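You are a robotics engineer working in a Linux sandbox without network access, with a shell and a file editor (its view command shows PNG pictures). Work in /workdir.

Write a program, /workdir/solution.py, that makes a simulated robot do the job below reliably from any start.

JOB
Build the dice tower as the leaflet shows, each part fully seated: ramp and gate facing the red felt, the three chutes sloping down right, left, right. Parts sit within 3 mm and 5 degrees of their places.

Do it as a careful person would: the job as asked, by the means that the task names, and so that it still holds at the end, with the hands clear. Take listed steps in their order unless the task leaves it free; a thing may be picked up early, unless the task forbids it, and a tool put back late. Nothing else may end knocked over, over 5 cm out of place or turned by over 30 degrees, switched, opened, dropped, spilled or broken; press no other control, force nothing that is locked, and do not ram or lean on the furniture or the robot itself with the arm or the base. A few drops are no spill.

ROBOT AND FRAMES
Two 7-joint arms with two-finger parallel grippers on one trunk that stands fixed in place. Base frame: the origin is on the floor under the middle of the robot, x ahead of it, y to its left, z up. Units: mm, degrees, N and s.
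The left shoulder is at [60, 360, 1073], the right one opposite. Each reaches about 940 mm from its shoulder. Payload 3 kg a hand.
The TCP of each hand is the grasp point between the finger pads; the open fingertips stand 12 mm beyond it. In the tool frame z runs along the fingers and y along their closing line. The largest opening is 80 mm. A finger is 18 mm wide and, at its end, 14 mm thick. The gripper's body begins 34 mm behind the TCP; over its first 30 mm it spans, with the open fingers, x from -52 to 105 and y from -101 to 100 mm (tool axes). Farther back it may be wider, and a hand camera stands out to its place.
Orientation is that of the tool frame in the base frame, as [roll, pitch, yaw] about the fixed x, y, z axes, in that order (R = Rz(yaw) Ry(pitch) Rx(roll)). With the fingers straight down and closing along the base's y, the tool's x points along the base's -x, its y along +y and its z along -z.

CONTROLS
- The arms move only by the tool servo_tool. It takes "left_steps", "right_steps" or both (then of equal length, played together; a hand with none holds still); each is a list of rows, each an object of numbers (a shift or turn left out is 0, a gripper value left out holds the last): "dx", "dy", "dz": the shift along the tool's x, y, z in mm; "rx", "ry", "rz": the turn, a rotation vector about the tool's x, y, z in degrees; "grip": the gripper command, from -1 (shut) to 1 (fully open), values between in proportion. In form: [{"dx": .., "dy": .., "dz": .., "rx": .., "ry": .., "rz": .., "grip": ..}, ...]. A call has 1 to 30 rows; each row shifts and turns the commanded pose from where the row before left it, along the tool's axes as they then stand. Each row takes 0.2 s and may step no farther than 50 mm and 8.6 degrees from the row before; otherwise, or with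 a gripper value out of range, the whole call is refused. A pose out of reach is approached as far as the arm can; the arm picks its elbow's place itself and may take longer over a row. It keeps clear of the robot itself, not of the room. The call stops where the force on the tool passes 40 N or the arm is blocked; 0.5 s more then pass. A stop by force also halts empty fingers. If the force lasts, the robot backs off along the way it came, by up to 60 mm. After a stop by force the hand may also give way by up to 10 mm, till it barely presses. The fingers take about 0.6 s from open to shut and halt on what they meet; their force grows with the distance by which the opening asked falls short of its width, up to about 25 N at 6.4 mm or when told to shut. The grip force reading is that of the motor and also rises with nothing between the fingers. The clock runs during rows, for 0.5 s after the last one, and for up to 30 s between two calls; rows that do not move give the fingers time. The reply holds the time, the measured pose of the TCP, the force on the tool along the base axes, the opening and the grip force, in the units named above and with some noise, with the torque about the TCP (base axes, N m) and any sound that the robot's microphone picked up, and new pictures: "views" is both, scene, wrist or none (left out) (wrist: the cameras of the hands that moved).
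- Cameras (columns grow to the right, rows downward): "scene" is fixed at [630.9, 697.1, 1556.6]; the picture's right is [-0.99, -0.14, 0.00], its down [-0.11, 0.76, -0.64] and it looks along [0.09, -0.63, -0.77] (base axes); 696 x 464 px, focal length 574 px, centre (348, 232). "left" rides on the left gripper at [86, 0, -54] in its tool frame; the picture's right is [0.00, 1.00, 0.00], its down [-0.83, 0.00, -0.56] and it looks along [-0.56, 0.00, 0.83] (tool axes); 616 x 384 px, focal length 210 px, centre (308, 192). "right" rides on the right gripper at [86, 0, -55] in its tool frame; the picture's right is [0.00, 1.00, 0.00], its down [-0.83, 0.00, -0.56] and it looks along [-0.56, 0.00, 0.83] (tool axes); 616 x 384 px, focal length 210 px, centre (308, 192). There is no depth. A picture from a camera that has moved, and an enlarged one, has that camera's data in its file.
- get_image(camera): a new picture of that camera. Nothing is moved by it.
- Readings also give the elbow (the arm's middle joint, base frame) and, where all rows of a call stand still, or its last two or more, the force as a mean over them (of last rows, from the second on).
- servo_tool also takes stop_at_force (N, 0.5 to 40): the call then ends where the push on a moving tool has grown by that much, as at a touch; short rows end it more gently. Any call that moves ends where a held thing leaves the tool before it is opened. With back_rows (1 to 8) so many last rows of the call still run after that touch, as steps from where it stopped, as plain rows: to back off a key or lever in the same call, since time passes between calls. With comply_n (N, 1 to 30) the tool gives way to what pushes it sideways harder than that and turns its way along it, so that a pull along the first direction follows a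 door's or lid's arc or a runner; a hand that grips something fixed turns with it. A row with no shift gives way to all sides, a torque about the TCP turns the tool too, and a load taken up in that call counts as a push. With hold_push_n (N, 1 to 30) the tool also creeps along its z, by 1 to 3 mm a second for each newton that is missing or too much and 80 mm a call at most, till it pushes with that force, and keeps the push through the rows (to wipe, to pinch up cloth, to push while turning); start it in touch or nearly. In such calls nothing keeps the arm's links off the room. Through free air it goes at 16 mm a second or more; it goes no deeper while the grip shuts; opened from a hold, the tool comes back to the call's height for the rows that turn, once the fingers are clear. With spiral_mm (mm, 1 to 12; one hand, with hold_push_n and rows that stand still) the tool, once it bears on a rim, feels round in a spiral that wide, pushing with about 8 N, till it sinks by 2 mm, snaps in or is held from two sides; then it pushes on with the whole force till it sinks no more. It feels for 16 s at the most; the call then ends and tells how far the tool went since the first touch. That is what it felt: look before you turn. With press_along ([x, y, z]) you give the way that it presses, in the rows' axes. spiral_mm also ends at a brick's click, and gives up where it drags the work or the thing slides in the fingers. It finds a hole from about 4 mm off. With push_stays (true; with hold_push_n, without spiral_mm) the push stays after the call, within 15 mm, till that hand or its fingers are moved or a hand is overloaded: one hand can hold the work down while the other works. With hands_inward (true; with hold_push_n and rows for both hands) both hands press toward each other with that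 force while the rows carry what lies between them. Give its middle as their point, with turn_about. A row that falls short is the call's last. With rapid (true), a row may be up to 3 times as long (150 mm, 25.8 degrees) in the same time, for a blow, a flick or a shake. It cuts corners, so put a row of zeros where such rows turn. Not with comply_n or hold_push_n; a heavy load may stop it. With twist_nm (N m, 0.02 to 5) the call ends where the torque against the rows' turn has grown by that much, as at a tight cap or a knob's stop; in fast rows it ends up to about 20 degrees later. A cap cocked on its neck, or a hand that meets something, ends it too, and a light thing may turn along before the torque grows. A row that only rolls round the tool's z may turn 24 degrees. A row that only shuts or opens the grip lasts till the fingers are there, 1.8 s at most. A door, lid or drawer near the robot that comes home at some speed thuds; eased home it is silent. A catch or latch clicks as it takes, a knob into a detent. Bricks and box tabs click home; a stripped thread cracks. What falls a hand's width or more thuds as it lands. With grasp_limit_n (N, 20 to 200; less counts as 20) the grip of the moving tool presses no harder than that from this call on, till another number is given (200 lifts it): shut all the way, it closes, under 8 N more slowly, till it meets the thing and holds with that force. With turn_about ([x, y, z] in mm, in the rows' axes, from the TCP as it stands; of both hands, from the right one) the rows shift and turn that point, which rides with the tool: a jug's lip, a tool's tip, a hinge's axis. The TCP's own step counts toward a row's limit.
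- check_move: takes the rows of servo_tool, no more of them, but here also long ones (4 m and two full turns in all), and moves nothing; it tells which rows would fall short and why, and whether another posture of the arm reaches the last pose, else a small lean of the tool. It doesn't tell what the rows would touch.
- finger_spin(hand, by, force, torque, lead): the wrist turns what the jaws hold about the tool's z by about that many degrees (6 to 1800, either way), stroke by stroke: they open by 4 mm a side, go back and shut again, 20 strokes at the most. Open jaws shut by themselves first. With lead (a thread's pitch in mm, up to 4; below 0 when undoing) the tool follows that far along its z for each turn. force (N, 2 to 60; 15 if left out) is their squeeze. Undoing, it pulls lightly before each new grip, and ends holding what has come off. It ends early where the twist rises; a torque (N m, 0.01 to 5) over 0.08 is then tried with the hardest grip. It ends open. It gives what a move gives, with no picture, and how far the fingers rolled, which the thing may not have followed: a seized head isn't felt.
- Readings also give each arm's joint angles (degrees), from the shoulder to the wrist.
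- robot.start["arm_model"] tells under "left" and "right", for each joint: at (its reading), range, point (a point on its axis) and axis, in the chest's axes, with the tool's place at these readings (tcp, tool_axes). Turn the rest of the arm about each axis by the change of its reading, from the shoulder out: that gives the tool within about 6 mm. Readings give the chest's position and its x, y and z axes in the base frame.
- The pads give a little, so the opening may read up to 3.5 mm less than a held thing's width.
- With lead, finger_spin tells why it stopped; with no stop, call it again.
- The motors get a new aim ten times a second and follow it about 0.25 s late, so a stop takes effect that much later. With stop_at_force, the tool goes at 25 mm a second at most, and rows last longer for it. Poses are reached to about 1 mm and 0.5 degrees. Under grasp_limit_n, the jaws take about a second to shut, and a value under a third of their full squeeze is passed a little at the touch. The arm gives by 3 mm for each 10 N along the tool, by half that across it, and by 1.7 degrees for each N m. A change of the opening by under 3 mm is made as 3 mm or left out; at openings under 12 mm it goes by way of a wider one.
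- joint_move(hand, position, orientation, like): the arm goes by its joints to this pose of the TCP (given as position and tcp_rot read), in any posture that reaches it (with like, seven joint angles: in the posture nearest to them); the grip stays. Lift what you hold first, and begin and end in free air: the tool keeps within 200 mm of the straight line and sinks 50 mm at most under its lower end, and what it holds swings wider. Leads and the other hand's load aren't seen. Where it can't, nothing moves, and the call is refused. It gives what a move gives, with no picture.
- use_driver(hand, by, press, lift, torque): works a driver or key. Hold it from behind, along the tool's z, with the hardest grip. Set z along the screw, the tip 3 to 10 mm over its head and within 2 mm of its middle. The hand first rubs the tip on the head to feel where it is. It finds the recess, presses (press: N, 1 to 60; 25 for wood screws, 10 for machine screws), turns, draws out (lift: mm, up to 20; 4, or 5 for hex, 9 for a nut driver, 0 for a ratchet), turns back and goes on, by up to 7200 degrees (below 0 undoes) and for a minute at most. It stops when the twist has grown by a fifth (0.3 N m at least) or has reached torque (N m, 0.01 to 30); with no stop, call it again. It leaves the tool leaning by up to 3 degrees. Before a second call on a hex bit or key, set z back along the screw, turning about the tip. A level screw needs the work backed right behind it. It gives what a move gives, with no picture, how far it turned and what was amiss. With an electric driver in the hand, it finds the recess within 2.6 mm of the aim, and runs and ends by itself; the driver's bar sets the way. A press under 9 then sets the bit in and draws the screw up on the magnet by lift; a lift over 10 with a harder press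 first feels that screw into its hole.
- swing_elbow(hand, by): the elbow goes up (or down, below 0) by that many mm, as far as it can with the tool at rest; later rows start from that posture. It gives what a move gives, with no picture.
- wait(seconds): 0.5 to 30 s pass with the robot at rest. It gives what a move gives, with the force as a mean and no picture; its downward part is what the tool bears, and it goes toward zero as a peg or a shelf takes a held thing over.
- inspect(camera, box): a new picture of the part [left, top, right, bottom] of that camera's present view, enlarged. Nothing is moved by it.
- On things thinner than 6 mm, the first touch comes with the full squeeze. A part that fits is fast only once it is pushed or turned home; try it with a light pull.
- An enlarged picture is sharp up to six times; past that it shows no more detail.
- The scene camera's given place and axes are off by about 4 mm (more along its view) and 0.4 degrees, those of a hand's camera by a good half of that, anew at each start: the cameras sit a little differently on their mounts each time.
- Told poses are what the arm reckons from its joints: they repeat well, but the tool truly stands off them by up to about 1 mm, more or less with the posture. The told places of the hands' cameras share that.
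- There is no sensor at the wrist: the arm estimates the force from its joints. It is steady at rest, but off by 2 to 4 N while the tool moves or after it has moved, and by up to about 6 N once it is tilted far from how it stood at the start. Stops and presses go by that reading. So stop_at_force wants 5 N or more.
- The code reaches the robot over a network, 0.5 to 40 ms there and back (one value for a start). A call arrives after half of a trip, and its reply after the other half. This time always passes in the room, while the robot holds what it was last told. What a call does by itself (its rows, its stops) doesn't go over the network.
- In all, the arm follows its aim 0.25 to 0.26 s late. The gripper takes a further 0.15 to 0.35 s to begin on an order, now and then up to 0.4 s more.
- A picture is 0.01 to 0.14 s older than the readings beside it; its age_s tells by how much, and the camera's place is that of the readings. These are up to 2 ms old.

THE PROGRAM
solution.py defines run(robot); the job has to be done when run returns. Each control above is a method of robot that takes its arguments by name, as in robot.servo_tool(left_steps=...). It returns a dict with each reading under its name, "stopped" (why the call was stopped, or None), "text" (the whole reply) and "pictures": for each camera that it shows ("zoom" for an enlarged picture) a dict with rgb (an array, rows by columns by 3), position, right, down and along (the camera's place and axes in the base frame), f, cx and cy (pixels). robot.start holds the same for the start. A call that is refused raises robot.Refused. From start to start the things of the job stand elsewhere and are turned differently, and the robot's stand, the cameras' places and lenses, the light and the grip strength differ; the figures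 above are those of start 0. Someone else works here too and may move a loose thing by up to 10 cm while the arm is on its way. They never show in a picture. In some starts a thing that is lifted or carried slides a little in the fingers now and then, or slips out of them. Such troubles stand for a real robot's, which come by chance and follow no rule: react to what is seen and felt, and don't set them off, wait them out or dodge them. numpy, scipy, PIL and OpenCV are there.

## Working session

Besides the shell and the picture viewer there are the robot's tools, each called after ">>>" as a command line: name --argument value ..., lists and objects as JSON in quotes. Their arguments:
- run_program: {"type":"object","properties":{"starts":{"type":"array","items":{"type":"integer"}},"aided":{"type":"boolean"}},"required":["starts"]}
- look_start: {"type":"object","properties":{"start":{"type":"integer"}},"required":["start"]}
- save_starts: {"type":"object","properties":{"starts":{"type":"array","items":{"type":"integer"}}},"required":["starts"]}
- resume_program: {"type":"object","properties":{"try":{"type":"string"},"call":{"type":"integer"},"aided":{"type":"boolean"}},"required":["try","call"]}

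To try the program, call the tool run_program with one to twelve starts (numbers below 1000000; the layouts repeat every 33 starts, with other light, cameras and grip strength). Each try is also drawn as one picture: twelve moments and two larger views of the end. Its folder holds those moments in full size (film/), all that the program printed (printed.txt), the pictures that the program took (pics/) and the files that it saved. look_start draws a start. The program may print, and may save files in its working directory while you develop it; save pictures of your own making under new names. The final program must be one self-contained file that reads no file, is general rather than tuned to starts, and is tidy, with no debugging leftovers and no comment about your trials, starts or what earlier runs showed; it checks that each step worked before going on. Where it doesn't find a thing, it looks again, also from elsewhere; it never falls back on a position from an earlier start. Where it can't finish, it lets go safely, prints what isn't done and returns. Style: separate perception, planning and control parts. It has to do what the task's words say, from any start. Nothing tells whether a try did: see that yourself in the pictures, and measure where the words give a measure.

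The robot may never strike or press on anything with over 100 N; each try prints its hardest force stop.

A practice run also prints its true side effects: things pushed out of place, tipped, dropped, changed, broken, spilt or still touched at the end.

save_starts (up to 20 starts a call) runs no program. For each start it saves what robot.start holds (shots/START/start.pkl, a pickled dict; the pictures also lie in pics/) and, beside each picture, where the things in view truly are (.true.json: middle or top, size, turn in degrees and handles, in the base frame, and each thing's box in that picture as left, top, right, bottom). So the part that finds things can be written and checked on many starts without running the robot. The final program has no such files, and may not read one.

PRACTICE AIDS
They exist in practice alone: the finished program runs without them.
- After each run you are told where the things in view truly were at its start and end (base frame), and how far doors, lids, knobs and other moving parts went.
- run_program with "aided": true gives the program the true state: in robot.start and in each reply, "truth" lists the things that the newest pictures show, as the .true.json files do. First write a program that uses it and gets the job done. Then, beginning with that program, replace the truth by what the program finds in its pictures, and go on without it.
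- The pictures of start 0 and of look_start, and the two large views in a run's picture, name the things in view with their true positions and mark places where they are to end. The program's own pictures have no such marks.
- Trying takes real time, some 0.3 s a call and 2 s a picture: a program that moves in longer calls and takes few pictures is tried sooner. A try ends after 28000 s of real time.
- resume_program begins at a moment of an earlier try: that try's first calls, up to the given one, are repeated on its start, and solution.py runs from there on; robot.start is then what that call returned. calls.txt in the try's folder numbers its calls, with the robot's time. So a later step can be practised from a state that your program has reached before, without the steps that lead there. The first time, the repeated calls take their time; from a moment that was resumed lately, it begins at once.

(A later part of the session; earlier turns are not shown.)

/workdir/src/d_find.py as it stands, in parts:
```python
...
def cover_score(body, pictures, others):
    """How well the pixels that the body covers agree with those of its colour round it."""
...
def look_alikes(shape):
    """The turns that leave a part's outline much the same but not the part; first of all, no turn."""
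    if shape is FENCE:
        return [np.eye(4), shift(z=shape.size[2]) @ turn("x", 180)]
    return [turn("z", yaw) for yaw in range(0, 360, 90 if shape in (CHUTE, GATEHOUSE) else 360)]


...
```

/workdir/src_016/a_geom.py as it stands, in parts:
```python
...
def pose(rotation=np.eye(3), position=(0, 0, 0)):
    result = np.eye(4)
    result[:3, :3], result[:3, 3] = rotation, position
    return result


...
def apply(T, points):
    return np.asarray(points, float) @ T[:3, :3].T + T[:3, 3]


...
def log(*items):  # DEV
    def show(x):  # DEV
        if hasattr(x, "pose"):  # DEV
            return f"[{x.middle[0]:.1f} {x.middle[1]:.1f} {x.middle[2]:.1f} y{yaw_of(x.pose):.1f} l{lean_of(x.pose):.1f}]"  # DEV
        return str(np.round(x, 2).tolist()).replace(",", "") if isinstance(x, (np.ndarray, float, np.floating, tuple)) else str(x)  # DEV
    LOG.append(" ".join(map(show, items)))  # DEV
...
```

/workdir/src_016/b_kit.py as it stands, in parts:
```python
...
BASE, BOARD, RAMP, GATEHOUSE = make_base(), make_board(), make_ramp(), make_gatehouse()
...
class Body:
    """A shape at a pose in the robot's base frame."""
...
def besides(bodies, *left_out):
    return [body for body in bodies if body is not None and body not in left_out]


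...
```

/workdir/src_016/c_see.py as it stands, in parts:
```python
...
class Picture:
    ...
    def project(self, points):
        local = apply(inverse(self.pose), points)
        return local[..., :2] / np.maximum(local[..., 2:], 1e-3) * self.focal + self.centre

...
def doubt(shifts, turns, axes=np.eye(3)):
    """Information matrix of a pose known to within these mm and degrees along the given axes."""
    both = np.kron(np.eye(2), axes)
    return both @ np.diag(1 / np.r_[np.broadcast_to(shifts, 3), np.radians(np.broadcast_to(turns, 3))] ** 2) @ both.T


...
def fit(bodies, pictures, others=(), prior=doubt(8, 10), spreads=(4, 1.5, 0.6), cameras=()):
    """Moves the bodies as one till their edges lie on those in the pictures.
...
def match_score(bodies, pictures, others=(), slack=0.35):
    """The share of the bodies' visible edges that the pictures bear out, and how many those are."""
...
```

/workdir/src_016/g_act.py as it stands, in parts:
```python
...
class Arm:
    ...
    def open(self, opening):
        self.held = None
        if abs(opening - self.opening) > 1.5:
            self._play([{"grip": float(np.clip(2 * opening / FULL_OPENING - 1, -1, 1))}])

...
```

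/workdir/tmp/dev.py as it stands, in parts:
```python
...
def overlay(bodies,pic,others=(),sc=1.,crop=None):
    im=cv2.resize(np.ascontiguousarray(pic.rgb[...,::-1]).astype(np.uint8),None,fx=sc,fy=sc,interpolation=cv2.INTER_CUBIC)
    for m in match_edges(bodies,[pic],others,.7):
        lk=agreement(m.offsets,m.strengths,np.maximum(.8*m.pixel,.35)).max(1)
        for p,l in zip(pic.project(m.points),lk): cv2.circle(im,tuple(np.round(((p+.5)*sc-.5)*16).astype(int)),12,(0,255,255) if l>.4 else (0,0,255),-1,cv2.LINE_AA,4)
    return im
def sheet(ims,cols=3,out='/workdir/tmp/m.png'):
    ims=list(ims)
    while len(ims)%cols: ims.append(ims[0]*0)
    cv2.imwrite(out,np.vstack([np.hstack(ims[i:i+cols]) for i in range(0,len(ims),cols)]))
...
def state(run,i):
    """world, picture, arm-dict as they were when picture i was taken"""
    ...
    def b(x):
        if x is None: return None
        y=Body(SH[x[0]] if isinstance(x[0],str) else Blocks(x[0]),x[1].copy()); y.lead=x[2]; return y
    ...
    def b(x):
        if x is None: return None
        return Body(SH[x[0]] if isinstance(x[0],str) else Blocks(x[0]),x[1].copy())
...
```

```bash
cd /workdir; cat src/g_act.py src/z_dev.py; cat tmp/hl.sh tmp/sm.sh tmp/ok.py tmp/dev.py tmp/v6.py tmp/mksv.py; ls runs | tail -20
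```

```text
from f_plan import *
#--


# ======================================================================================
# Control: one arm
# ======================================================================================

class Trouble(Exception):
    """Something is not as the robot believed: it has to look round again."""


class Arm:
    """An arm with its gripper and camera, and the part that it holds."""

    MOST_ROWS = 30

    def __init__(self, robot, hand):
        self.robot, self.hand, self.reading = robot, hand, robot.start
        self.reach, self.camera = Reach(robot.start, hand), Camera()
        self.first_picture = Picture(robot.start["pictures"][hand], self.camera, self.tool, self.opening)
        self.held, self.grasp, self.width = None, None, 0.0

    @property
    def tool(self):
        rotation = Rotation.from_euler("xyz", self.reading[self.hand + "_tcp_rot"], degrees=True)
        return pose(rotation.as_matrix(), self.reading[self.hand + "_position"])

    @property
    def opening(self):
        return float(self.reading[self.hand + "_grip_width"])

    @property
    def joints(self):
        return np.array(self.reading[self.hand + "_joint angles"])

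    @property
    def load(self):
        """Points of the held part, in the tool frame."""
        return apply(inverse(self.grasp), self.held.shape.feet) if self.held else np.zeros((0, 3))

    def _rows(self, legs, step, step_turn, pause):
        """Rows along the legs of a way, with so many rows of rest after each."""
        rows, here = [], self.tool
        for leg in legs:
            for target in evenly(joined([here, leg]), step, step_turn):
                change, here = inverse(here) @ target, target
                values = np.r_[change[:3, 3], Rotation.from_matrix(change[:3, :3]).as_rotvec(degrees=True)]
                rows.append(dict(zip(("dx", "dy", "dz", "rx", "ry", "rz"), values.tolist())))
            rows += [{"dx": 0.0}] * pause
        return rows

    def _play(self, rows, **options):
        self.reading = self.robot.servo_tool(**{self.hand + "_steps": rows}, **options)
        if self.held:
            self.held.pose = self.tool @ inverse(self.grasp)

    def can_follow(self, legs):
        """Whether the arm says that it can follow the legs. Nothing moves."""
        for step in (40, 70, 120, 250):
            rows = self._rows(legs, step, step / 4, 0)
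            if len(rows) <= self.MOST_ROWS:
                break
        try:
            reply = self.robot.check_move(**{self.hand + "_steps": rows})
        except self.robot.Refused:
            return False
        if "every row is in reach" not in reply["text"]: log("  check_move", len(rows), reply["text"][:260])  # DEV
        return "every row is in reach" in reply["text"]

    def follow(self, legs, step, **options):
        """Moves along the legs, so many mm a row. Returns whether nothing stopped it."""
        rows = self._rows(legs, step, 7.5, 1) + [{"dx": 0.0}]
        for part in np.array_split(rows, -(-len(rows) // self.MOST_ROWS)):
            self._play(list(part), **options)
            if self.reading["stopped"]:
                break
        log("   move", self.hand[0], len(rows), twist_between(np.reshape(legs[-1], (-1, 4, 4))[-1], self.tool) * [1, 1, 1, 57.3, 57.3, 57.3], (self.reading["stopped"] or "")[:90], np.array(self.reading[self.hand + "_force"]), self.opening, np.round(self.reading[self.hand + "_joint angles"]).astype(int))
        if self.held and self.reading["stopped"]:
            self.reading = self.robot.wait(seconds=1)
        if self.held and self.opening < self.width / 2:
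            self.held = None
            raise Trouble("a part slipped out of the fingers")
        return not self.reading["stopped"]

    def raise_elbow(self):
        """The elbow wanders as the arm works; the planning counts on it being up."""
        if abs(self.joints[2]) > 25:
            before = self.joints  # DEV
            self.reading = self.robot.swing_elbow(hand=self.hand, by=300)
            log("   elbow", before.round(), self.joints.round(), self.reading["stopped"] or "")

    def unwind(self, tool):
        """Goes by the joints to that pose, in the kind of posture that the arm started in."""
        before = self.joints  # DEV
        orientation = Rotation.from_matrix(tool[:3, :3]).as_euler("xyz", degrees=True)
        self.reading = self.robot.joint_move(hand=self.hand, position=tool[:3, 3].tolist(), orientation=orientation.tolist(),
                                             like=self.robot.start[self.hand + "_joint angles"])
        log("   unwind", before.round(), self.joints.round(), self.reading["stopped"] or "")

    def open(self, opening):
        self.held = None
        if abs(opening - self.opening) > 1.5:
            self._play([{"grip": float(np.clip(2 * opening / FULL_OPENING - 1, -1, 1))}])

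    def close_on(self, body, width):
        """Shuts the fingers; returns whether they stand as wide as the part should be."""
        self._play([{"grip": -1.0}])
        log("   shut", self.opening, self.reading[self.hand + "_grasp_force"], self.reading["stopped"] or "")
        if -min(7.5, width / 2) < self.opening - width < 2.5:
            self.held, self.grasp, self.width = body, inverse(body.pose) @ self.tool, width
        return self.held is body

    def look(self, point=None, radius=None):
        """A picture of the whole view, or an enlarged one of a ball round the point."""
        if point is None:
            reply, name = self.robot.get_image(camera=self.hand), self.hand
        else:
            view = self.first_picture
            local = apply(inverse(self.tool @ LENS), point)
            slant = np.linalg.norm(local) / max(local[2], 30) ** 2
            half = view.size / 2 * np.clip(2 * radius * view.focal * slant / view.size[1], 1 / 6, 1)
            middle = np.clip(local[:2] / max(local[2], 30) * view.focal + view.centre, half, view.size - half)
            reply = self.robot.inspect(camera=self.hand, box=np.r_[middle - half, middle + half].astype(int).tolist())
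            name = "zoom"
        return Picture(reply["pictures"][name], self.camera, self.tool, self.opening)
#--


import pickle, time, traceback
_run, _init = run, Job.__init__
_JOB = []
def _keep(self, robot):
    _JOB[:] = [self]; _init(self, robot)
Job.__init__ = _keep
def _snap():
    j = _JOB[0]; w = j.world
    b = lambda x: None if x is None else (getattr(x.shape, "name", None) or x.shape.blocks, x.pose.copy(), x.lead)
    return dict(board=b(w.board), base=b(w.base), leaflet=b(w.leaflet), built=[b(x) for x in w.built], loose=[b(x) for x in w.loose],
                arms={h: dict(tool=a.tool, opening=a.opening, grasp=a.grasp, width=a.width, held=w.loose.index(a.held) if a.held in w.loose else None,
                              mount=a.camera.mount.copy(), cast=a.camera.cast.copy(), table=a.camera.table.copy()) for h, a in j.arms.items()})
class _Rec:
    def __init__(self, robot):
        self._r, self.start, self.Refused, self.calls, self.snaps = robot, robot.start, robot.Refused, [], {}
    def __getattr__(self, name):
        def call(**k):
            try: r = getattr(self._r, name)(**k)
            except self.Refused as e:
                LOG.append(f"REFUSED {name} {e}"); raise
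            if r.get("pictures"): self.snaps[len(self.calls)] = _snap(); LOG.append(f"    #{len(self.calls)} {name}")
            if r.get("truth"): LOG.append("    #truth " + str([(t["name"], t.get("middle"), t.get("turn")) for t in r["truth"]])[:1500])
            for key in r:
                if "sound" in key or "hear" in key: LOG.append(f"  SOUND {key} {r[key]}")
            self.calls.append((name, k, r))
            return r
        return call
def run(robot):
    rec = _Rec(robot); t0 = time.process_time()
    try: _run(rec)
    except Exception: LOG.append(traceback.format_exc()); print(traceback.format_exc()[-700:])
    LOG.append(f"cpu {time.process_time() - t0:.0f}")
    open("log.txt", "w").write("\n".join(LOG) + "\n")
    pickle.dump((robot.start, rec.calls, rec.snaps), open("calls.pkl", "wb"))
#!/bin/bash
# compact history: picture number joined to the result that follows
awk '/^    #/{n=$1; next} /^   move/{next} /^ found/{next} /^  ways/{next} {gsub(/-0\.0 /,"0 "); printf "%s %s\n", n, $0; n=""}' /workdir/runs/$1/log.txt | cut -c1-${2:-118}
grep -E "^[A-Z]{3}|check_move|  seat|^stock|SOUND" ../runs/$1/log.txt | grep -v "seat \[0 0\] \[[-0-9.]* [-0-9.]* -\?0\.[0-9]*\]" | cut -c1-${2:-125}
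import sys,re,numpy as np
# paste-free check is not possible: truth is only in the tool reply; this summarises the logs
for r in sys.argv[1:]:
    L=open(f'/workdir/runs/{r}/log.txt').read().split('\n')
    seats=[np.array(re.search(r'\] \[(.*?)\]',l).group(1).split(),float) for l in L if l.startswith('  seat')]
    placed=[np.array(re.search(r'\[(.*?)\]',l).group(1).split(),float) for l in L if l.startswith('  placed')]
    ps=[float(l.split()[1]) for l in L if l.startswith('  placed')]
    hand=[float(l.split()[2]) for l in L if l.startswith('  in hand')]
    tw=[float(l.split()[1]) for l in L if l.startswith('  tower')]
    part=[float(l.split()[1]) for l in L if l.startswith('  part')]
    print(r,'retries',sum(s[2]>1.5 for s in seats),'maxoff %.1f'%max([np.hypot(*p[:2]) for p in placed]+[0]),'min placed %.2f hand %.2f tower %.2f part %.2f'%(min(ps+[1]),min(hand+[1]),min(tw+[1]),min(part+[1])),'chk',sum('check_move' in l for l in L),'ref',sum('REFUSED' in l for l in L),'aside',sum(' aside ' in l for l in L),L[-2])
import sys,glob,pickle,time
sys.path.insert(0,'/workdir/src')
from c_see import *
def overlay(bodies,pic,others=(),sc=1.,crop=None):
    im=cv2.resize(np.ascontiguousarray(pic.rgb[...,::-1]).astype(np.uint8),None,fx=sc,fy=sc,interpolation=cv2.INTER_CUBIC)
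    for m in match_edges(bodies,[pic],others,.7):
        lk=agreement(m.offsets,m.strengths,np.maximum(.8*m.pixel,.35)).max(1)
        for p,l in zip(pic.project(m.points),lk): cv2.circle(im,tuple(np.round(((p+.5)*sc-.5)*16).astype(int)),12,(0,255,255) if l>.4 else (0,0,255),-1,cv2.LINE_AA,4)
    return im
def sheet(ims,cols=3,out='/workdir/tmp/m.png'):
    ims=list(ims)
    while len(ims)%cols: ims.append(ims[0]*0)
    cv2.imwrite(out,np.vstack([np.hstack(ims[i:i+cols]) for i in range(0,len(ims),cols)]))
def ps(T): return f"[{T[0,3]:.2f} {T[1,3]:.2f} {T[2,3]:.2f}] yaw {yaw_of(T):.2f} lean {lean_of(T):.2f}"
def load(i):
    d=pickle.load(open(sorted(glob.glob(f'/workdir/runs/*_start{i}/survey.pkl'))[-1],'rb'))
    cams={c:Camera() for c in ('left','right','scene')}
    d['P0']=[Picture(d['start']['pictures'][c],cams[c]) for c in cams]
    d['wide']=[Picture(p,cams[p['hand']],p['tool'],80) for p in d['pics'] if p['tag']=='wide']
    d['zoom']=[Picture(p,cams[p['hand']],p['tool'],80) for p in d['pics'] if p['tag']=='base']
    d['cams']=cams
    return d
def crop(p,point,half=50,out=220,img=None):
    u=p.project(point); q=apply(inverse(p.pose),point); h=half*p.focal/q[2]
    M=np.array([[out/2/h,0,out/2-u[0]*out/2/h],[0,out/2/h,out/2-u[1]*out/2/h]])
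    return cv2.warpAffine((p.rgb[...,::-1] if img is None else img).astype(np.uint8),M,(out,out),flags=cv2.INTER_CUBIC)

_cache={}
def rec(run):
    if run not in _cache:
        _cache.clear(); _cache[run]=pickle.load(open(glob.glob(f'/workdir/runs/{run}/calls.pkl')[0],'rb'))
    return _cache[run]
SH={s.name:s for s in (BASE,BOARD,RAMP,GATEHOUSE,CHUTE,STOREY,CROWN,FENCE)}
def state(run,i):
    """world, picture, arm-dict as they were when picture i was taken"""
    st,calls,snaps=rec(run); s=snaps[i]
    def b(x):
        if x is None: return None
        y=Body(SH[x[0]] if isinstance(x[0],str) else Blocks(x[0]),x[1].copy()); y.lead=x[2]; return y
    w=World(b(s['board'])); w.base=b(s['base']); w.leaflet=b(s['leaflet']); w.built=[b(x) for x in s['built']]; w.loose=[b(x) for x in s['loose']]
    a=s['arms'].get(calls[i][1]['camera'])
    if a: a=dict(a,held=None if a['held'] is None else w.loose[a['held']])
    return w,pic(run,i),a
def pic(run,i,like=None):
    st,calls,snaps=rec(run); h=calls[i][1]['camera']; c=Camera(); data=list(calls[i][2]['pictures'].values())[0]
    if h=='scene': return Picture(data,c)
    a=snaps[i]['arms'][h]; m=snaps[like or i]['arms'][h]; c.mount,c.cast,c.table=m['mount'],m['cast'],m['table']
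    return Picture(data,c,a['tool'],a['opening'])
def unpack(d):
    c=Camera(); c.mount,c.cast,c.table=d['mount'],d['cast'],d['table']
    return Body(SH[d['name']],d['pose'].copy()),Picture(d['data'],c,d['tool'],d['opening']),[Body(SH[n],p) for n,p in d['tower']]
def load_sv(name):
    d=pickle.load(open(f'/workdir/tmp/sv/{name}.pkl','rb')); s=d['snap']
    def b(x):
        if x is None: return None
        return Body(SH[x[0]] if isinstance(x[0],str) else Blocks(x[0]),x[1].copy())
    w=World(b(s['board'])); w.base=b(s['base']); w.leaflet=b(s['leaflet']); w.built=[b(x) for x in s['built']]; w.loose=[b(x) for x in s['loose']]
    cams={}
    for h,m in s['arms'].items():
        c=cams[h]=Camera(); c.mount,c.cast,c.table=m['mount'],m['cast'],m['table']
    return w,[Picture(p['data'],cams[p['hand']],p['tool'],p['opening']) for p in d['pics']],d['truth']
from dev import *
from d_find import *
import os
NM={'dice ramp':RAMP,'gatehouse':GATEHOUSE,'dice chute':CHUTE,'tower storey':STOREY,'tower crown':CROWN,'dice fence':FENCE}
EXTRA={'016_start54':[(STOREY,(927,241,758))],'016_start49':[(STOREY,(609,352,767))]}
names=sorted(x[:-4] for x in os.listdir('sv'))
if len(sys.argv)>2: names=[n for n in names if any(a in n for a in sys.argv[2:])]
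if sys.argv[1]!='a': names=names[int(sys.argv[1])::2]
for name in names:
    w,P,truth=load_sv(name); old=w.loose; w.loose=[]
    steps=LEAFLET_STEPS[len(w.built):]; t=time.time()
    found=find_loose_parts([s.shape for s in steps],P,w,120)
    ref=[(NM[x['name']],np.array(x['centre'])) for x in truth] if truth else [(b.shape,b.middle) for b in old]
    for s,p in EXTRA.get(name[:11],[]):
        if not truth and not any(np.linalg.norm(p-q)<9 for _,q in ref): ref.append((s,np.array(p)))
    miss=[(s.name,p.round()) for s,p in ref if not any(b.shape is s and np.linalg.norm(b.middle-p)<4 for b in found)]
    extra=[(b.shape.name,b.middle.round()) for b in found if not any(b.shape is s and np.linalg.norm(b.middle-p)<4 for s,p in ref)]
    def parts(b): return (round(match_score([b],P,w.tower)[0],2),round(float(cover_score(b,P,w.tower)),2))
    grey=[(sc,b) for sc,b in CANDS if b.shape.colour=='grey']
    true=[max([(sc,b) for sc,b in grey if b.shape is s and np.linalg.norm(b.middle-p)<4] or [(0,None)],key=lambda x:x[0]) for s,p in ref if s.colour=='grey']
    false=sorted([(sc,b) for sc,b in grey if all(np.linalg.norm(b.middle-p)>35 for s,p in ref)],key=lambda x:-x[0])[:1]
    print(name[4:],'%.0fs'%(time.time()-t),len(grey),'T',*[parts(b) if b else None for sc,b in true],'F',*[parts(b) for sc,b in false],'MISS' if miss else '',*miss,'EXTRA' if extra else '',*extra,flush=True)
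from v4 import *
import os,json
def pack_body(x): return None if x is None else (getattr(x.shape,'name',None) or x.shape.blocks,x.pose)
for run in sys.argv[1:]:
    start=int(run.split('start')[1])
    st,calls,snaps=rec(run)
    L=open(f'/workdir/runs/{run}/log.txt').read().split('\n')
    stocks=[l for l in L if l.startswith('stock')]
    for k,idx in enumerate(surveys(run)):
        nb=int(stocks[k].split()[1])
        if nb==9: continue
        nxt=min([i for i in snaps if i>idx[-1]+1] or [idx[-1]])
        s=snaps[nxt]
        if s['base'] is None: continue
        pics=[dict(hand=calls[i][1]['camera'],data=list(calls[i][2]['pictures'].values())[0],tool=snaps[i]['arms'][calls[i][1]['camera']]['tool'],opening=snaps[i]['arms'][calls[i][1]['camera']]['opening']) for i in idx]
        truth=None
        if k==0:
            truth={}
            for f in glob.glob(f'/workdir/shots/{start%33}/pics/*.true.json'):
                for t in json.load(open(f))['things']: truth[(t['name'],tuple(t['centre']))]=t
            truth=[t for t in truth.values() if 'base' not in t['name'] and 'board' not in t['name']]
        pickle.dump(dict(snap=s,pics=pics,truth=truth),open(f'sv/{run}_{k}.pkl','wb'))
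015_start43
016_start45
016_start46
016_start47
016_start48
016_start49
016_start50
016_start51
016_start52
016_start53
016_start54
017_start54
017_start55
017_start57
017_start59
017_start60
017_start61
017_start62
017_start63
017_start65
```

```bash
cd /workdir; grep -n -E "found gatehouse|^GATE|^RAMP|  ways|  part|^stock" runs/017_start65/log.txt | head -40 | cut -c1-170; echo; grep -h "found gatehouse" runs/01[4567]_*/log.txt | cut -c1-120 | awk '{print}' | head -60
```

```text
39: found gatehouse [775.7 -232.5 774.2 y64.8 l8.5] [0.61 0.55 0.59 0.59]
40:stock 0 9 [731.5 72.1 761.6 y-87.5 l0.1]
42:RAMP ramp [663.2 155.9 766.4 y134.4 l0.6] left final [0.0 11.39 23.45] lean 9 10 yaw 44 -178
46:  part 0.94 [-0.43 -0.14 -0.09 -0.38 0.12 0.12]
47:  ways [0.97] 0.84
69:GATEHOUSE gatehouse [775.7 -232.5 774.2 y64.8 l8.5] right final [0.0 -1.2 45.29] lean 25 20 yaw -24 -178
73:  part 0.61 [0.22 -0.91 -1.1 -0.47 -0.42 0.0]
74:  ways [0.59 0.62 0.61 0.61] 0.02
75:GATEHOUSE gatehouse [775.8 -233.2 773.1 y154.9 l8.0] right final [0.0 -1.2 45.29] lean 13 20 yaw 65 -178
79:  part 0.79 [0.38 -0.1 0.14 0.0 0.0 -0.04]
80:  ways [0.66 0.7 0.71 0.7] 0.0
81:GATEHOUSE gatehouse [776.1 -233.3 773.3 y-25.2 l8.0] right final [0.0 -1.75 45.03] lean 37 30 yaw -116 -178
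85:  part 0.68 [-0.4 0.62 -0.01 0.08 0.17 0.01]
86:  ways [0.68 0.73 0.72 0.73] 0.01
87:GATEHOUSE gatehouse [775.8 -232.7 773.3 y64.8 l8.1] right final [0.0 -1.2 45.29] lean 25 20 yaw -24 -178
91:  part 0.61 [0.11 -0.64 -0.33 -0.11 -0.16 -0.01]
92:  ways [0.59 0.61 0.61 0.61] 0.0
93:GATEHOUSE gatehouse [775.9 -233.3 773.0 y154.8 l8.0] right final [0.0 -1.2 45.29] lean 13 20 yaw 65 -178
97:  part 0.78 [0.58 0.14 0.53 0.09 0.01 -0.01]
98:  ways [0.64 0.68 0.69 0.68] 0.0
99:GATEHOUSE gatehouse [776.4 -233.2 773.5 y-25.2 l8.1] right final [0.0 -1.75 45.03] lean 37 30 yaw -116 -178
103:  part 0.7 [-0.3 0.36 0.11 -0.05 -0.07 -0.02]
104:  ways [0.69 0.74 0.73 0.73] 0.01
105:GATEHOUSE gatehouse [776.1 -232.8 773.6 y64.8 l8.0] right final [0.0 -1.2 45.29] lean 25 20 yaw -24 -178
109:  part 0.62 [-0.2 -0.62 -0.46 -0.07 0.03 0.03]
110:  ways [0.6 0.62 0.62 0.61] 0.01
111:GATEHOUSE gatehouse [775.9 -233.4 773.1 y154.8 l7.9] right final [0.0 -1.2 45.29] lean 13 20 yaw 65 -178
115:  part 0.78 [0.52 -0.02 0.15 0.07 0.01 -0.02]
116:  ways [0.65 0.69 0.71 0.7] 0.0
117:GATEHOUSE gatehouse [776.4 -233.5 773.3 y-25.2 l8.0] right final [0.0 -1.75 45.03] lean 37 30 yaw -116 -178
121:  part 0.71 [-0.52 0.63 0.09 0.06 -0.02 0.03]
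122:  ways [0.69 0.74 0.73 0.74] 0.01
123:GATEHOUSE gatehouse [775.9 -232.9 773.4 y64.8 l8.1] right final [0.0 -1.2 45.29] lean 25 20 yaw -24 -178
127:  part 0.63 [0.14 -0.49 -0.44 -0.14 0.02 -0.01]
128:  ways [0.59 0.62 0.62 0.61] 0.0
129:GATEHOUSE gatehouse [776.1 -233.3 772.9 y-115.2 l7.9] right aside [-0.61 0.0 45.45] lean 5 10 yaw 65 60
133:  part 0.74 [0.11 0.07 0.23 0.11 0.1 0.01]
134:  ways [0.68 0.68 0.68 0.63] 0.0
136:GATEHOUSE gatehouse [776.2 -233.3 773.2 y-25.2 l8.0] right final [0.0 -1.75 45.03] lean 37 30 yaw -116 -178
140:  part 0.69 [0.15 0.65 0.01 0.02 -0.17 -0.02]

 found gatehouse [758.8 -71.5 777.7 y-1.4 l0.8] [0.7 0.67 0.64 0.67]
 found gatehouse [766.7 -45.1 776.7 y105.9 l0.6] [0.73 0.65 0.69 0.69]
 found gatehouse [766.7 -45.1 776.8 y106.0 l0.7] [0.72 0.63 0.68 0.68]
 found gatehouse [766.8 -45.0 776.9 y106.1 l0.6] [0.72 0.65 0.68 0.67]
 found gatehouse [766.6 -45.2 776.9 y105.8 l0.3] [0.73 0.65 0.69 0.67]
 found gatehouse [719.2 -104.7 777.4 y-98.1 l0.9] [0.7 0.66 0.66 0.64]
 found gatehouse [835.0 -181.9 777.0 y69.7 l0.6] [0.68 0.61 0.63 0.66]
 found gatehouse [835.1 -181.7 777.0 y69.9 l0.8] [0.68 0.62 0.63 0.66]
 found gatehouse [827.9 -50.2 776.2 y-93.3 l1.1] [0.72 0.67 0.67 0.64]
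 found gatehouse [781.0 -230.2 773.6 y42.0 l7.5] [0.67 0.63 0.59 0.66]
 found gatehouse [797.7 -166.0 776.0 y-71.4 l1.1] [0.71 0.68 0.67 0.64]
 found gatehouse [826.2 -47.1 778.6 y-90.8 l0.9] [0.73 0.68 0.69 0.66]
 found gatehouse [809.2 -40.0 777.9 y-95.9 l0.6] [0.71 0.66 0.67 0.64]
 found gatehouse [822.8 -46.9 777.6 y-91.6 l0.9] [0.74 0.68 0.68 0.65]
 found gatehouse [804.7 -39.1 778.2 y-99.1 l0.7] [0.75 0.69 0.7 0.67]
 found gatehouse [844.9 -119.2 777.7 y118.8 l1.9] [0.64 0.58 0.63 0.63]
 found gatehouse [713.7 -36.9 777.2 y-140.7 l0.2] [0.77 0.71 0.72 0.71]
 found gatehouse [878.9 -122.1 778.2 y93.0 l0.3] [0.71 0.67 0.65 0.68]
 found gatehouse [763.8 -169.0 777.7 y19.1 l0.8] [0.71 0.69 0.64 0.68]
 found gatehouse [811.9 -148.4 776.2 y-141.2 l0.7] [0.68 0.64 0.64 0.64]
 found gatehouse [680.6 -178.3 778.2 y67.0 l1.4] [0.64 0.57 0.59 0.62]
 found gatehouse [680.6 -178.2 778.3 y66.9 l0.9] [0.65 0.59 0.6 0.63]
 found gatehouse [822.3 -157.5 777.2 y-173.5 l1.7] [0.66 0.62 0.65 0.63]
 found gatehouse [741.3 -48.8 777.6 y-3.0 l1.4] [0.69 0.66 0.64 0.64]
 found gatehouse [669.0 -49.3 778.7 y70.1 l0.1] [0.69 0.64 0.65 0.65]
 found gatehouse [812.4 -34.7 777.7 y-96.1 l1.0] [0.69 0.65 0.65 0.62]
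 found gatehouse [834.1 -42.7 776.8 y-94.8 l0.9] [0.67 0.63 0.64 0.61]
 found gatehouse [812.7 -140.9 777.0 y108.5 l0.8] [0.75 0.68 0.69 0.71]
 found gatehouse [699.3 -137.2 776.7 y-42.8 l1.3] [0.6 0.58 0.54 0.54]
 found gatehouse [699.3 -137.1 776.8 y-42.8 l1.3] [0.6 0.58 0.55 0.54]
 found gatehouse [759.9 -214.6 773.9 y-24.2 l10.3] [0.58 0.56 0.51 0.55]
 found gatehouse [839.1 -34.1 776.0 y-96.3 l0.8] [0.73 0.67 0.68 0.65]
 found gatehouse [839.3 -34.0 776.1 y-96.4 l0.5] [0.74 0.68 0.69 0.65]
 found gatehouse [815.8 -123.0 777.1 y-106.5 l1.0] [0.6 0.58 0.58 0.54]
 found gatehouse [815.6 -123.0 777.3 y-106.6 l1.0] [0.61 0.58 0.58 0.54]
 found gatehouse [825.4 -142.6 775.8 y-155.0 l1.9] [0.6 0.58 0.59 0.57]
 found gatehouse [759.4 -125.9 776.7 y-77.9 l0.6] [0.69 0.66 0.66 0.62]
 found gatehouse [669.2 -119.7 777.1 y100.3 l0.9] [0.75 0.67 0.7 0.7]
 found gatehouse [818.0 28.3 777.4 y-95.1 l0.6] [0.74 0.68 0.69 0.68]
 found gatehouse [775.7 -232.5 774.2 y64.8 l8.5] [0.61 0.55 0.59 0.59]
```

```bash
cd /workdir; for r in runs/01[4567]_*; do awk -v R=$(basename $r) '/^[A-Z]{3}/{what=$0} /^  ways/{ if (what ~ / gatehouse /) { n++; if (n<=3) {split(what,a," "); print R, a[3],a[4],a[6], a[8], a[9], $0}}}' $r/log.txt; done | cut -c1-120; echo; for r in runs/01[67]_*; do awk -v R=$(basename $r) '/^[A-Z]{3}/{what=$0} /^  ways/{ if (what ~ / chute \[/) { printf "%s ", $2 $3 $4 $5 "/" $6 }} END{print ""}' $r/log.txt; done | cut -c1-200
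```

```text
014_start0 [758.8 -71.5 y-1.4 left final   ways [0.79 0.77 0.79 0.76] 0.04
014_start1 [766.6 -45.2 y105.8 right aside   ways [0.88 0.84 0.76 0.84] 0.04
014_start1 [766.6 -45.2 y105.8 right aside   ways [0.89 0.86 0.78 0.86] 0.07
014_start1 [736.3 -56.4 y180.0 left final   ways [0.81 0.75 0.72 0.75] 0.11
014_start23 [719.2 -104.7 y-98.1 left final   ways [0.86 0.8 0.75 0.8] 0.04
014_start25 [835.1 -181.7 y69.9 right aside   ways [0.73 0.74 0.69 0.73] 0.02
014_start25 [835.1 -181.7 y69.9 right aside   ways [0.81 0.81 0.71 0.81] 0.01
014_start25 [661.4 176.1 y90.1 left final   ways [0.75 0.7 0.68 0.71] 0.02
014_start31 [827.9 -50.2 y-93.3 right final   ways [0.87 0.82 0.79 0.81] 0.05
015_start35 [781.0 -230.2 y42.0 right final   ways [0.74 0.7 0.69 0.7] 0.01
015_start37 [797.7 -166.0 y-71.4 right final   ways [0.68 0.63 0.57 0.63] 0.03
015_start38 [826.2 -47.1 y-90.8 right final   ways [0.85 0.79 0.76 0.78] 0.04
015_start39 [809.2 -40.0 y-95.9 right final   ways [0.87 0.81 0.79 0.82] 0.04
015_start40 [822.8 -46.9 y-91.6 right final   ways [0.86 0.81 0.77 0.79] 0.05
015_start41 [804.7 -39.1 y-99.1 right final   ways [0.87 0.81 0.78 0.82] 0.05
015_start42 [844.9 -119.2 y118.8 right aside   ways [0.6 0.61 0.56 0.61] 0.01
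015_start42 [844.9 -119.2 y118.8 right aside   ways [0.85 0.85 0.74 0.84] 0.01
015_start42 [632.5 -130.5 y-149.7 left final   ways [0.63 0.59 0.54 0.59] 0.01
015_start43 [713.7 -36.9 y-140.7 left final   ways [0.87 0.81 0.76 0.81] 0.06
016_start45 [878.9 -122.1 y93.0 right aside   ways [0.81 0.77 0.72 0.78] 0.03
016_start45 [878.9 -122.1 y93.0 right aside   ways [0.86 0.82 0.78 0.83] 0.06
016_start45 [617.8 -29.3 y-0.0 left final   ways [0.83 0.78 0.74 0.77] 0.09
016_start46 [763.8 -169.0 y19.1 right final   ways [0.81 0.78 0.76 0.78] 0.03
016_start47 [811.9 -148.4 y-141.2 right final   ways [0.83 0.78 0.75 0.78] 0.03
016_start48 [680.6 -178.2 y66.9 right final   ways [0.75 0.7 0.67 0.7] 0.02
016_start49 [822.3 -157.5 y-173.5 right aside   ways [0.79 0.73 0.77 0.72] 0.01
016_start49 [822.3 -157.5 y-173.5 right aside   ways [0.82 0.76 0.8 0.76] 0.03
016_start49 [741.3 -48.8 y-3.0 left final   ways [0.87 0.82 0.87 0.79] 0.03
016_start50 [669.0 -49.3 y70.1 left final   ways [0.71 0.67 0.66 0.67] 0.05
016_start51 [812.4 -34.7 y-96.1 right final   ways [0.79 0.73 0.73 0.73] 0.04
016_start52 [834.1 -42.7 y-94.8 right final   ways [0.81 0.76 0.76 0.74] 0.03
016_start53 [812.7 -140.9 y108.5 right aside   ways [0.68 0.65 0.64 0.65] 0.03
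016_start53 [812.7 -140.9 y108.5 right aside   ways [0.86 0.82 0.74 0.82] 0.06
016_start53 [620.8 166.1 y89.9 left final   ways [0.86 0.81 0.76 0.8] 0.09
016_start54 [699.3 -137.2 y-42.8 left final   ways [0.68 0.64 0.68 0.62] 0.02
017_start54 [699.3 -137.1 y-42.8 left final   ways [0.63 0.59 0.63 0.61] 0.02
017_start55 [759.9 -214.6 y-24.2 right final   ways [0.65 0.67 0.64 0.67] 0.02
017_start55 [760.8 -213.5 y65.5 right final   ways [0.56 0.6 0.6 0.6] 0.0
017_start55 [760.1 -214.3 y155.6 right final   ways [0.64 0.66 0.67 0.66] 0.0
017_start57 [839.3 -34.0 y-96.4 right final   ways [0.88 0.82 0.82 0.81] 0.05
017_start59 [815.6 -123.0 y-106.6 right final   ways [0.61 0.56 0.57 0.56] 0.02
017_start60 [825.4 -142.6 y-155.0 right final   ways [0.78 0.72 0.72 0.73] 0.02
017_start61 [759.4 -125.9 y-77.9 right final   ways [0.84 0.78 0.73 0.78] 0.03
017_start62 [669.2 -119.7 y100.3 left final   ways [0.83 0.79 0.7 0.78] 0.05
017_start63 [818.0 28.3 y-95.1 left final   ways [0.91 0.85 0.82 0.85] 0.05
017_start65 [775.7 -232.5 y64.8 right final   ways [0.59 0.62 0.61 0.61] 0.02
017_start65 [775.8 -233.2 y154.9 right final   ways [0.66 0.7 0.71 0.7] 0.0
017_start65 [776.1 -233.3 y-25.2 right final   ways [0.68 0.73 0.72 0.73] 0.01

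[0.90.750.690.76]/0.09 [0.90.770.730.78]/0.1 [0.870.780.740.76]/0.08 
[0.910.760.710.78]/0.11 [0.940.770.710.79]/0.09 [0.920.760.670.76]/0.09 
[0.890.790.720.77]/0.08 [0.910.780.720.79]/0.1 [0.850.790.750.79]/0.09 
[0.880.780.720.79]/0.05 [0.90.810.790.84]/0.07 [0.90.830.80.84]/0.08 
[0.870.750.680.74]/0.08 [0.850.740.670.73]/0.1 [0.890.720.640.74]/0.09 
[0.860.70.620.71]/0.1 [0.930.80.750.8]/0.08 [0.90.840.790.81]/0.1 
[0.910.780.710.78]/0.09 [0.860.760.710.74]/0.09 [0.880.740.660.74]/0.05 
[0.930.780.70.78]/0.08 [0.850.760.720.76]/0.09 [0.940.760.660.76]/0.08 
[0.840.670.580.68]/0.07 [0.940.810.80.82]/0.09 [0.870.750.680.75]/0.09 [0.870.750.680.75]/0.1 
[0.870.760.710.76]/0.09 [0.880.810.780.83]/0.06 
[0.880.770.720.77]/0.09 [0.890.810.790.83]/0.06 [0.890.770.70.77]/0.08 
[0.870.770.690.74]/0.1 [0.870.720.670.75]/0.07 [0.920.730.650.76]/0.09 
[0.890.80.750.79]/0.08 [0.880.750.680.76]/0.1 [0.910.730.650.75]/0.08 
[0.90.760.710.79]/0.07 [0.90.770.710.79]/0.09 [0.910.760.710.79]/0.09 [0.880.720.650.74]/0.08 
[0.870.760.680.75]/0.09 [0.880.720.620.7]/0.07 [0.860.740.670.75]/0.08 
[0.910.780.710.78]/0.1 [0.850.760.750.77]/0.07 [0.930.810.740.81]/0.09 
[0.870.760.690.75]/0.1 [0.90.750.690.76]/0.09 [0.90.750.670.76]/0.08 [0.910.760.680.77]/0.09 
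[0.940.810.730.81]/0.1 [0.870.720.660.74]/0.1 [0.870.780.720.78]/0.09 [0.850.750.680.75]/0.18 [0.90.790.730.78]/0.28 
[0.920.80.720.79]/0.1 [0.920.750.660.76]/0.11 [0.920.70.580.71]/0.1 
```

```bash
cd /workdir/tmp; cat u2.py; bash hl.sh 017_start65 | sed -n 1,26p | cut -c1-110; bash hl.sh 017_start65 | grep -n GATEH | tail -4
```

```text
from dev import *
from d_find import *
import sys
# usage: run:idx:what ...   what in held,tower,loose,all
ims=[]
for arg in sys.argv[1:]:
    run,i,what=(arg.split(':')+['all'])[:3]
    w,p,a=state(run,int(i))
    bodies={'held':[a['held']] if a and a['held'] else [],'tower':w.tower,'loose':w.loose,'all':w.kit,'none':[]}[what]
    im=overlay(bodies,p,w.kit,1.) if bodies else p.rgb[...,::-1].astype(np.uint8).copy()
    im=cv2.resize(im,(616,384)); cv2.putText(im,arg,(5,15),0,.5,(255,255,255),1); ims.append(im)
sheet(ims,2 if len(ims)<=4 else 3)
#38  base [0.28 0.47]
 calibrated 0.75 [731.5 72.1 761.6 y-87.5 l0.1] [764.9 72.8 750.1 y91.8 l0.0] [1108.6 52.7 877.9 y-10.5 l38.0]
 stock 0 9 [731.5 72.1 761.6 y-87.5 l0.1]
 RAMP ramp [663.2 155.9 766.4 y134.4 l0.6] left final [0.0 11.39 23.45] lean 9 10 yaw 44 -178
#47   part 0.94 [-0.43 -0.14 -0.09 -0.38 0.12 0.12]
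    shut 44.4 33.0 
#51   in hand 0.91 0.99 1 [0.13 -0.03 0.31 -0.03 0.2 -0.04]
#55   in hand 0.75 1.0 1 [-0.07 -0.13 -0.13 0.14 -0.15 -0.02]
   tower 0.86 [0.14 -0.4 0.04 0.01 0.09 -0.0]
#57   in hand 0.8 1.0 1 [0 -0.01 0.03 0.02 0.07 0.0]
   tower 0.86 [-0.12 0.08 0.1 0.01 0.07 -0.03]
   seat [0 0] [0.51 -0.1 0.46] -0.33 0.12
#62   tower 0.81 [-0.27 0.1 -0.01 0 0.11 -0.04]
   placed 0.95 [0.02 -0.06 0.38] -0.24 0.13
    elbow [5.0 60.0 25.0 69.0 -34.0 49.0 -139.0] [9.0 59.0 19.0 69.0 -28.0 47.0 -142.0] 
 GATEHOUSE gatehouse [775.7 -232.5 774.2 y64.8 l8.5] right final [0.0 -1.2 45.29] lean 25 20 yaw -24 -178
#72   part 0.61 [0.22 -0.91 -1.1 -0.47 -0.42 0.0]
 GATEHOUSE gatehouse [775.8 -233.2 773.1 y154.9 l8.0] right final [0.0 -1.2 45.29] lean 13 20 yaw 65 -178
#78   part 0.79 [0.38 -0.1 0.14 0.0 0.0 -0.04]
 GATEHOUSE gatehouse [776.1 -233.3 773.3 y-25.2 l8.0] right final [0.0 -1.75 45.03] lean 37 30 yaw -116 -178
#85   part 0.68 [-0.4 0.62 -0.01 0.08 0.17 0.01]
 GATEHOUSE gatehouse [775.8 -232.7 773.3 y64.8 l8.1] right final [0.0 -1.2 45.29] lean 25 20 yaw -24 -178
#91   part 0.61 [0.11 -0.64 -0.33 -0.11 -0.16 -0.01]
 GATEHOUSE gatehouse [775.9 -233.3 773.0 y154.8 l8.0] right final [0.0 -1.2 45.29] lean 13 20 yaw 65 -178
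#97   part 0.78 [0.58 0.14 0.53 0.09 0.01 -0.01]
 GATEHOUSE gatehouse [776.4 -233.2 773.5 y-25.2 l8.1] right final [0.0 -1.75 45.03] lean 37 30 yaw -116 -178
111: GATEHOUSE gatehouse [776.4 -233.3 773.4 y-25.2 l8.1] right final [0.0 -1.75 45.03] lean 37 30 yaw -116 -178
113: GATEHOUSE gatehouse [776.0 -232.8 773.3 y64.8 l8.1] right final [0.0 -1.2 45.29] lean 25 20 yaw -24 -178
115: GATEHOUSE gatehouse [775.9 -233.2 772.9 y-115.2 l7.9] right aside [-0.61 0.0 45.45] lean 4 10 yaw 65 60
121: GATEHOUSE gatehouse [660.9 -151.0 777.4 y59.6 l0.2] right final [0.0 -1.75 45.03] lean 30 30 yaw -30 -178
```

```bash
cd /workdir/tmp; grep -B1 -E "^  part" ../runs/017_start65/log.txt | grep "#" | sed -n 12,14p; bash hl.sh 017_start65 | sed -n 112,135p | cut -c1-110; python u2.py 017_start65:72:loose 017_start65:78:loose 017_start65:85:loose 017_start59:$(bash hl.sh 017_start59 | grep -A1 GATEH | sed -n 2p | cut -d' ' -f1 | tr -d '#'):loose
```

```text
    #135 inspect
    #143 inspect
    #149 inspect
#371   part 0.7 [-0.43 0.55 -0.13 0.06 0.05 0.01]
 GATEHOUSE gatehouse [776.0 -232.8 773.3 y64.8 l8.1] right final [0.0 -1.2 45.29] lean 25 20 yaw -24 -178
#377   part 0.59 [-0.02 -0.47 -0.42 -0.19 -0.18 -0.02]
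 GATEHOUSE gatehouse [775.9 -233.2 772.9 y-115.2 l7.9] right aside [-0.61 0.0 45.45] lean 4 10 yaw 65 60
#383   part 0.69 [0.26 0.07 0.44 0.12 0.23 0.1]
    shut 55.7 32.8 
#387   in hand 0.7 0.6 1 [0.01 0.5 0.06 0.03 -0.14 0.04]
#390   in hand 0.83 0.88 1 [0.05 0.11 0.0 -0.03 0.05 0.03]
#395   part 0.84 [-0.1 0.18 -0.81 0.05 0.1 0.06]
 GATEHOUSE gatehouse [660.9 -151.0 777.4 y59.6 l0.2] right final [0.0 -1.75 45.03] lean 30 30 yaw -30 -178
#401   part 0.72 [-0.28 -0.01 -0.38 -0.08 -0.03 0.01]
    shut 55.7 33.4 
#405   in hand 0.68 0.91 1 [0.14 -0.21 -0.05 -0.01 -0.02 0.01]
#410   in hand 0.78 0.95 1 [-0.25 -0.28 -0.24 0.14 -0.13 0.02]
   tower 0.65 [-0.2 1.2 -0.57 0.0 0 0.05]
#412   in hand 0.78 0.95 1 [-0.06 0.01 -0.07 -0.03 -0.04 0.05]
   tower 0.68 [-0.26 -0.01 -0.22 0.0 0.01 0.04]
   seat [0 0] [0.66 0.36 -0.16] -0.25 0.18
#416   tower 0.74 [0.05 -0.31 -0.06 0.01 0.01 -0.17]
   placed 0.78 [0.31 -0.29 -0.04] -0.07 0.4
 FIRST CHUTE chute [761.4 182.3 762.0 y-93.2 l0.1] left final [0.0 0.0 16.5] lean 0 0 yaw -93 -88
#425   part 0.86 [0.69 0.17 -0.3 0.01 -0.1 -0.02]
    shut 55.4 32.9 
#429   in hand 0.71 0.99 1 [-0.12 0.57 -0.22 -0.04 -0.06 -0.02]
```

View /workdir/tmp/m.png

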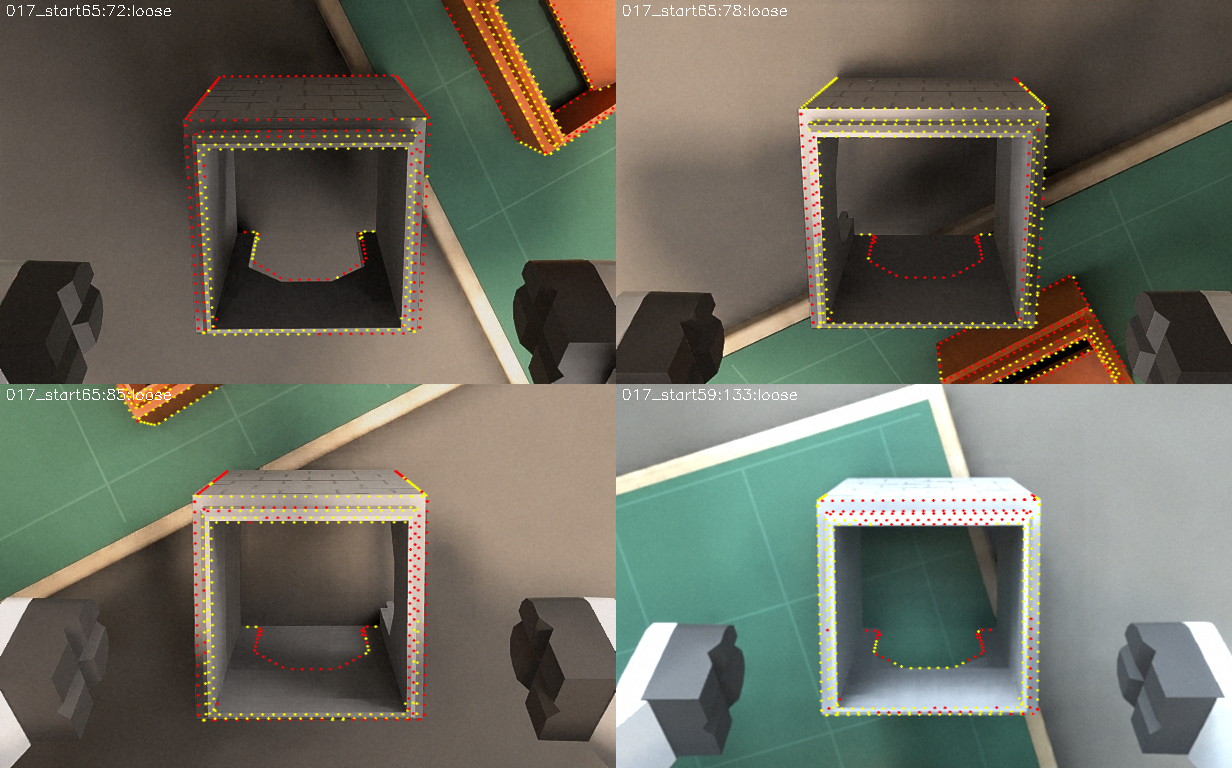

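```bash
cd /workdir/tmp; cat > g1.py <<'E'
from dev import *
from d_find import *
import subprocess,re
def looks(run,what='gatehouse'):
    L=open(f'/workdir/runs/{run}/log.txt').read().split('\n'); out=[]; cur=None
    for i,l in enumerate(L):
        if re.match(r'^[A-Z]{3}',l): cur=l
        if l.startswith('  part') and cur and f' {what} [' in cur: out.append(int(re.search(r'#(\d+)',L[i-1]).group(1)))
    return out
if __name__=='__main__':
    ims=[]
    for run,k in (('017_start65',0),('017_start55',0),('017_start59',0),('017_start63',0),('017_start57',0),('017_start61',0)):
        i=looks(run)[k]; w,p,a=state(run,i); b=[x for x in w.loose if x.shape is GATEHOUSE][0]
        fit([b],[p],w.kit,doubt(2.5,3),(3.5,1.2,.5))
        print(run,i,[np.round(match_score([Body(b.shape,b.pose@t)],[p],besides(w.kit,b)),2) for t in look_alikes(b.shape)],[round(float(cover_score(Body(b.shape,b.pose@t),[p],besides(w.kit,b))),2) for t in look_alikes(b.shape)])
        im=overlay([b],p,w.kit,2.); u=(p.project(apply(b.pose,[0,-23,20]))*2).astype(int)
        im=np.pad(im,((200,200),(250,250),(0,0)))[u[1]+30:u[1]+370,u[0]+40:u[0]+460]; ims.append(im)
    sheet(ims,3)
E
python g1.py
```

```text
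017_start65 72 [array([  0.61, 304.53]), array([  0.6 , 307.04]), array([  0.59, 300.95]), array([  0.59, 314.12])] [0.58, 0.63, 0.64, 0.63]
017_start55 69 [array([  0.62, 252.21]), array([  0.62, 252.74]), array([  0.58, 265.49]), array([  0.61, 253.16])] [0.68, 0.72, 0.7, 0.72]
017_start59 133 [array([  0.56, 267.09]), array([  0.53, 271.31]), array([  0.53, 267.57]), array([  0.53, 268.76])] [0.66, 0.59, 0.61, 0.6]
017_start63 70 [array([  0.87, 280.64]), array([  0.84, 289.98]), array([  0.85, 277.2 ]), array([  0.84, 289.67])] [0.96, 0.85, 0.81, 0.86]
017_start57 113 [array([  0.84, 241.93]), array([  0.79, 253.78]), array([  0.82, 242.35]), array([  0.82, 243.51])] [0.93, 0.83, 0.83, 0.82]
017_start61 71 [array([  0.72, 283.04]), array([  0.69, 291.31]), array([  0.67, 282.58]), array([  0.69, 292.43])] [0.97, 0.88, 0.81, 0.88]
```

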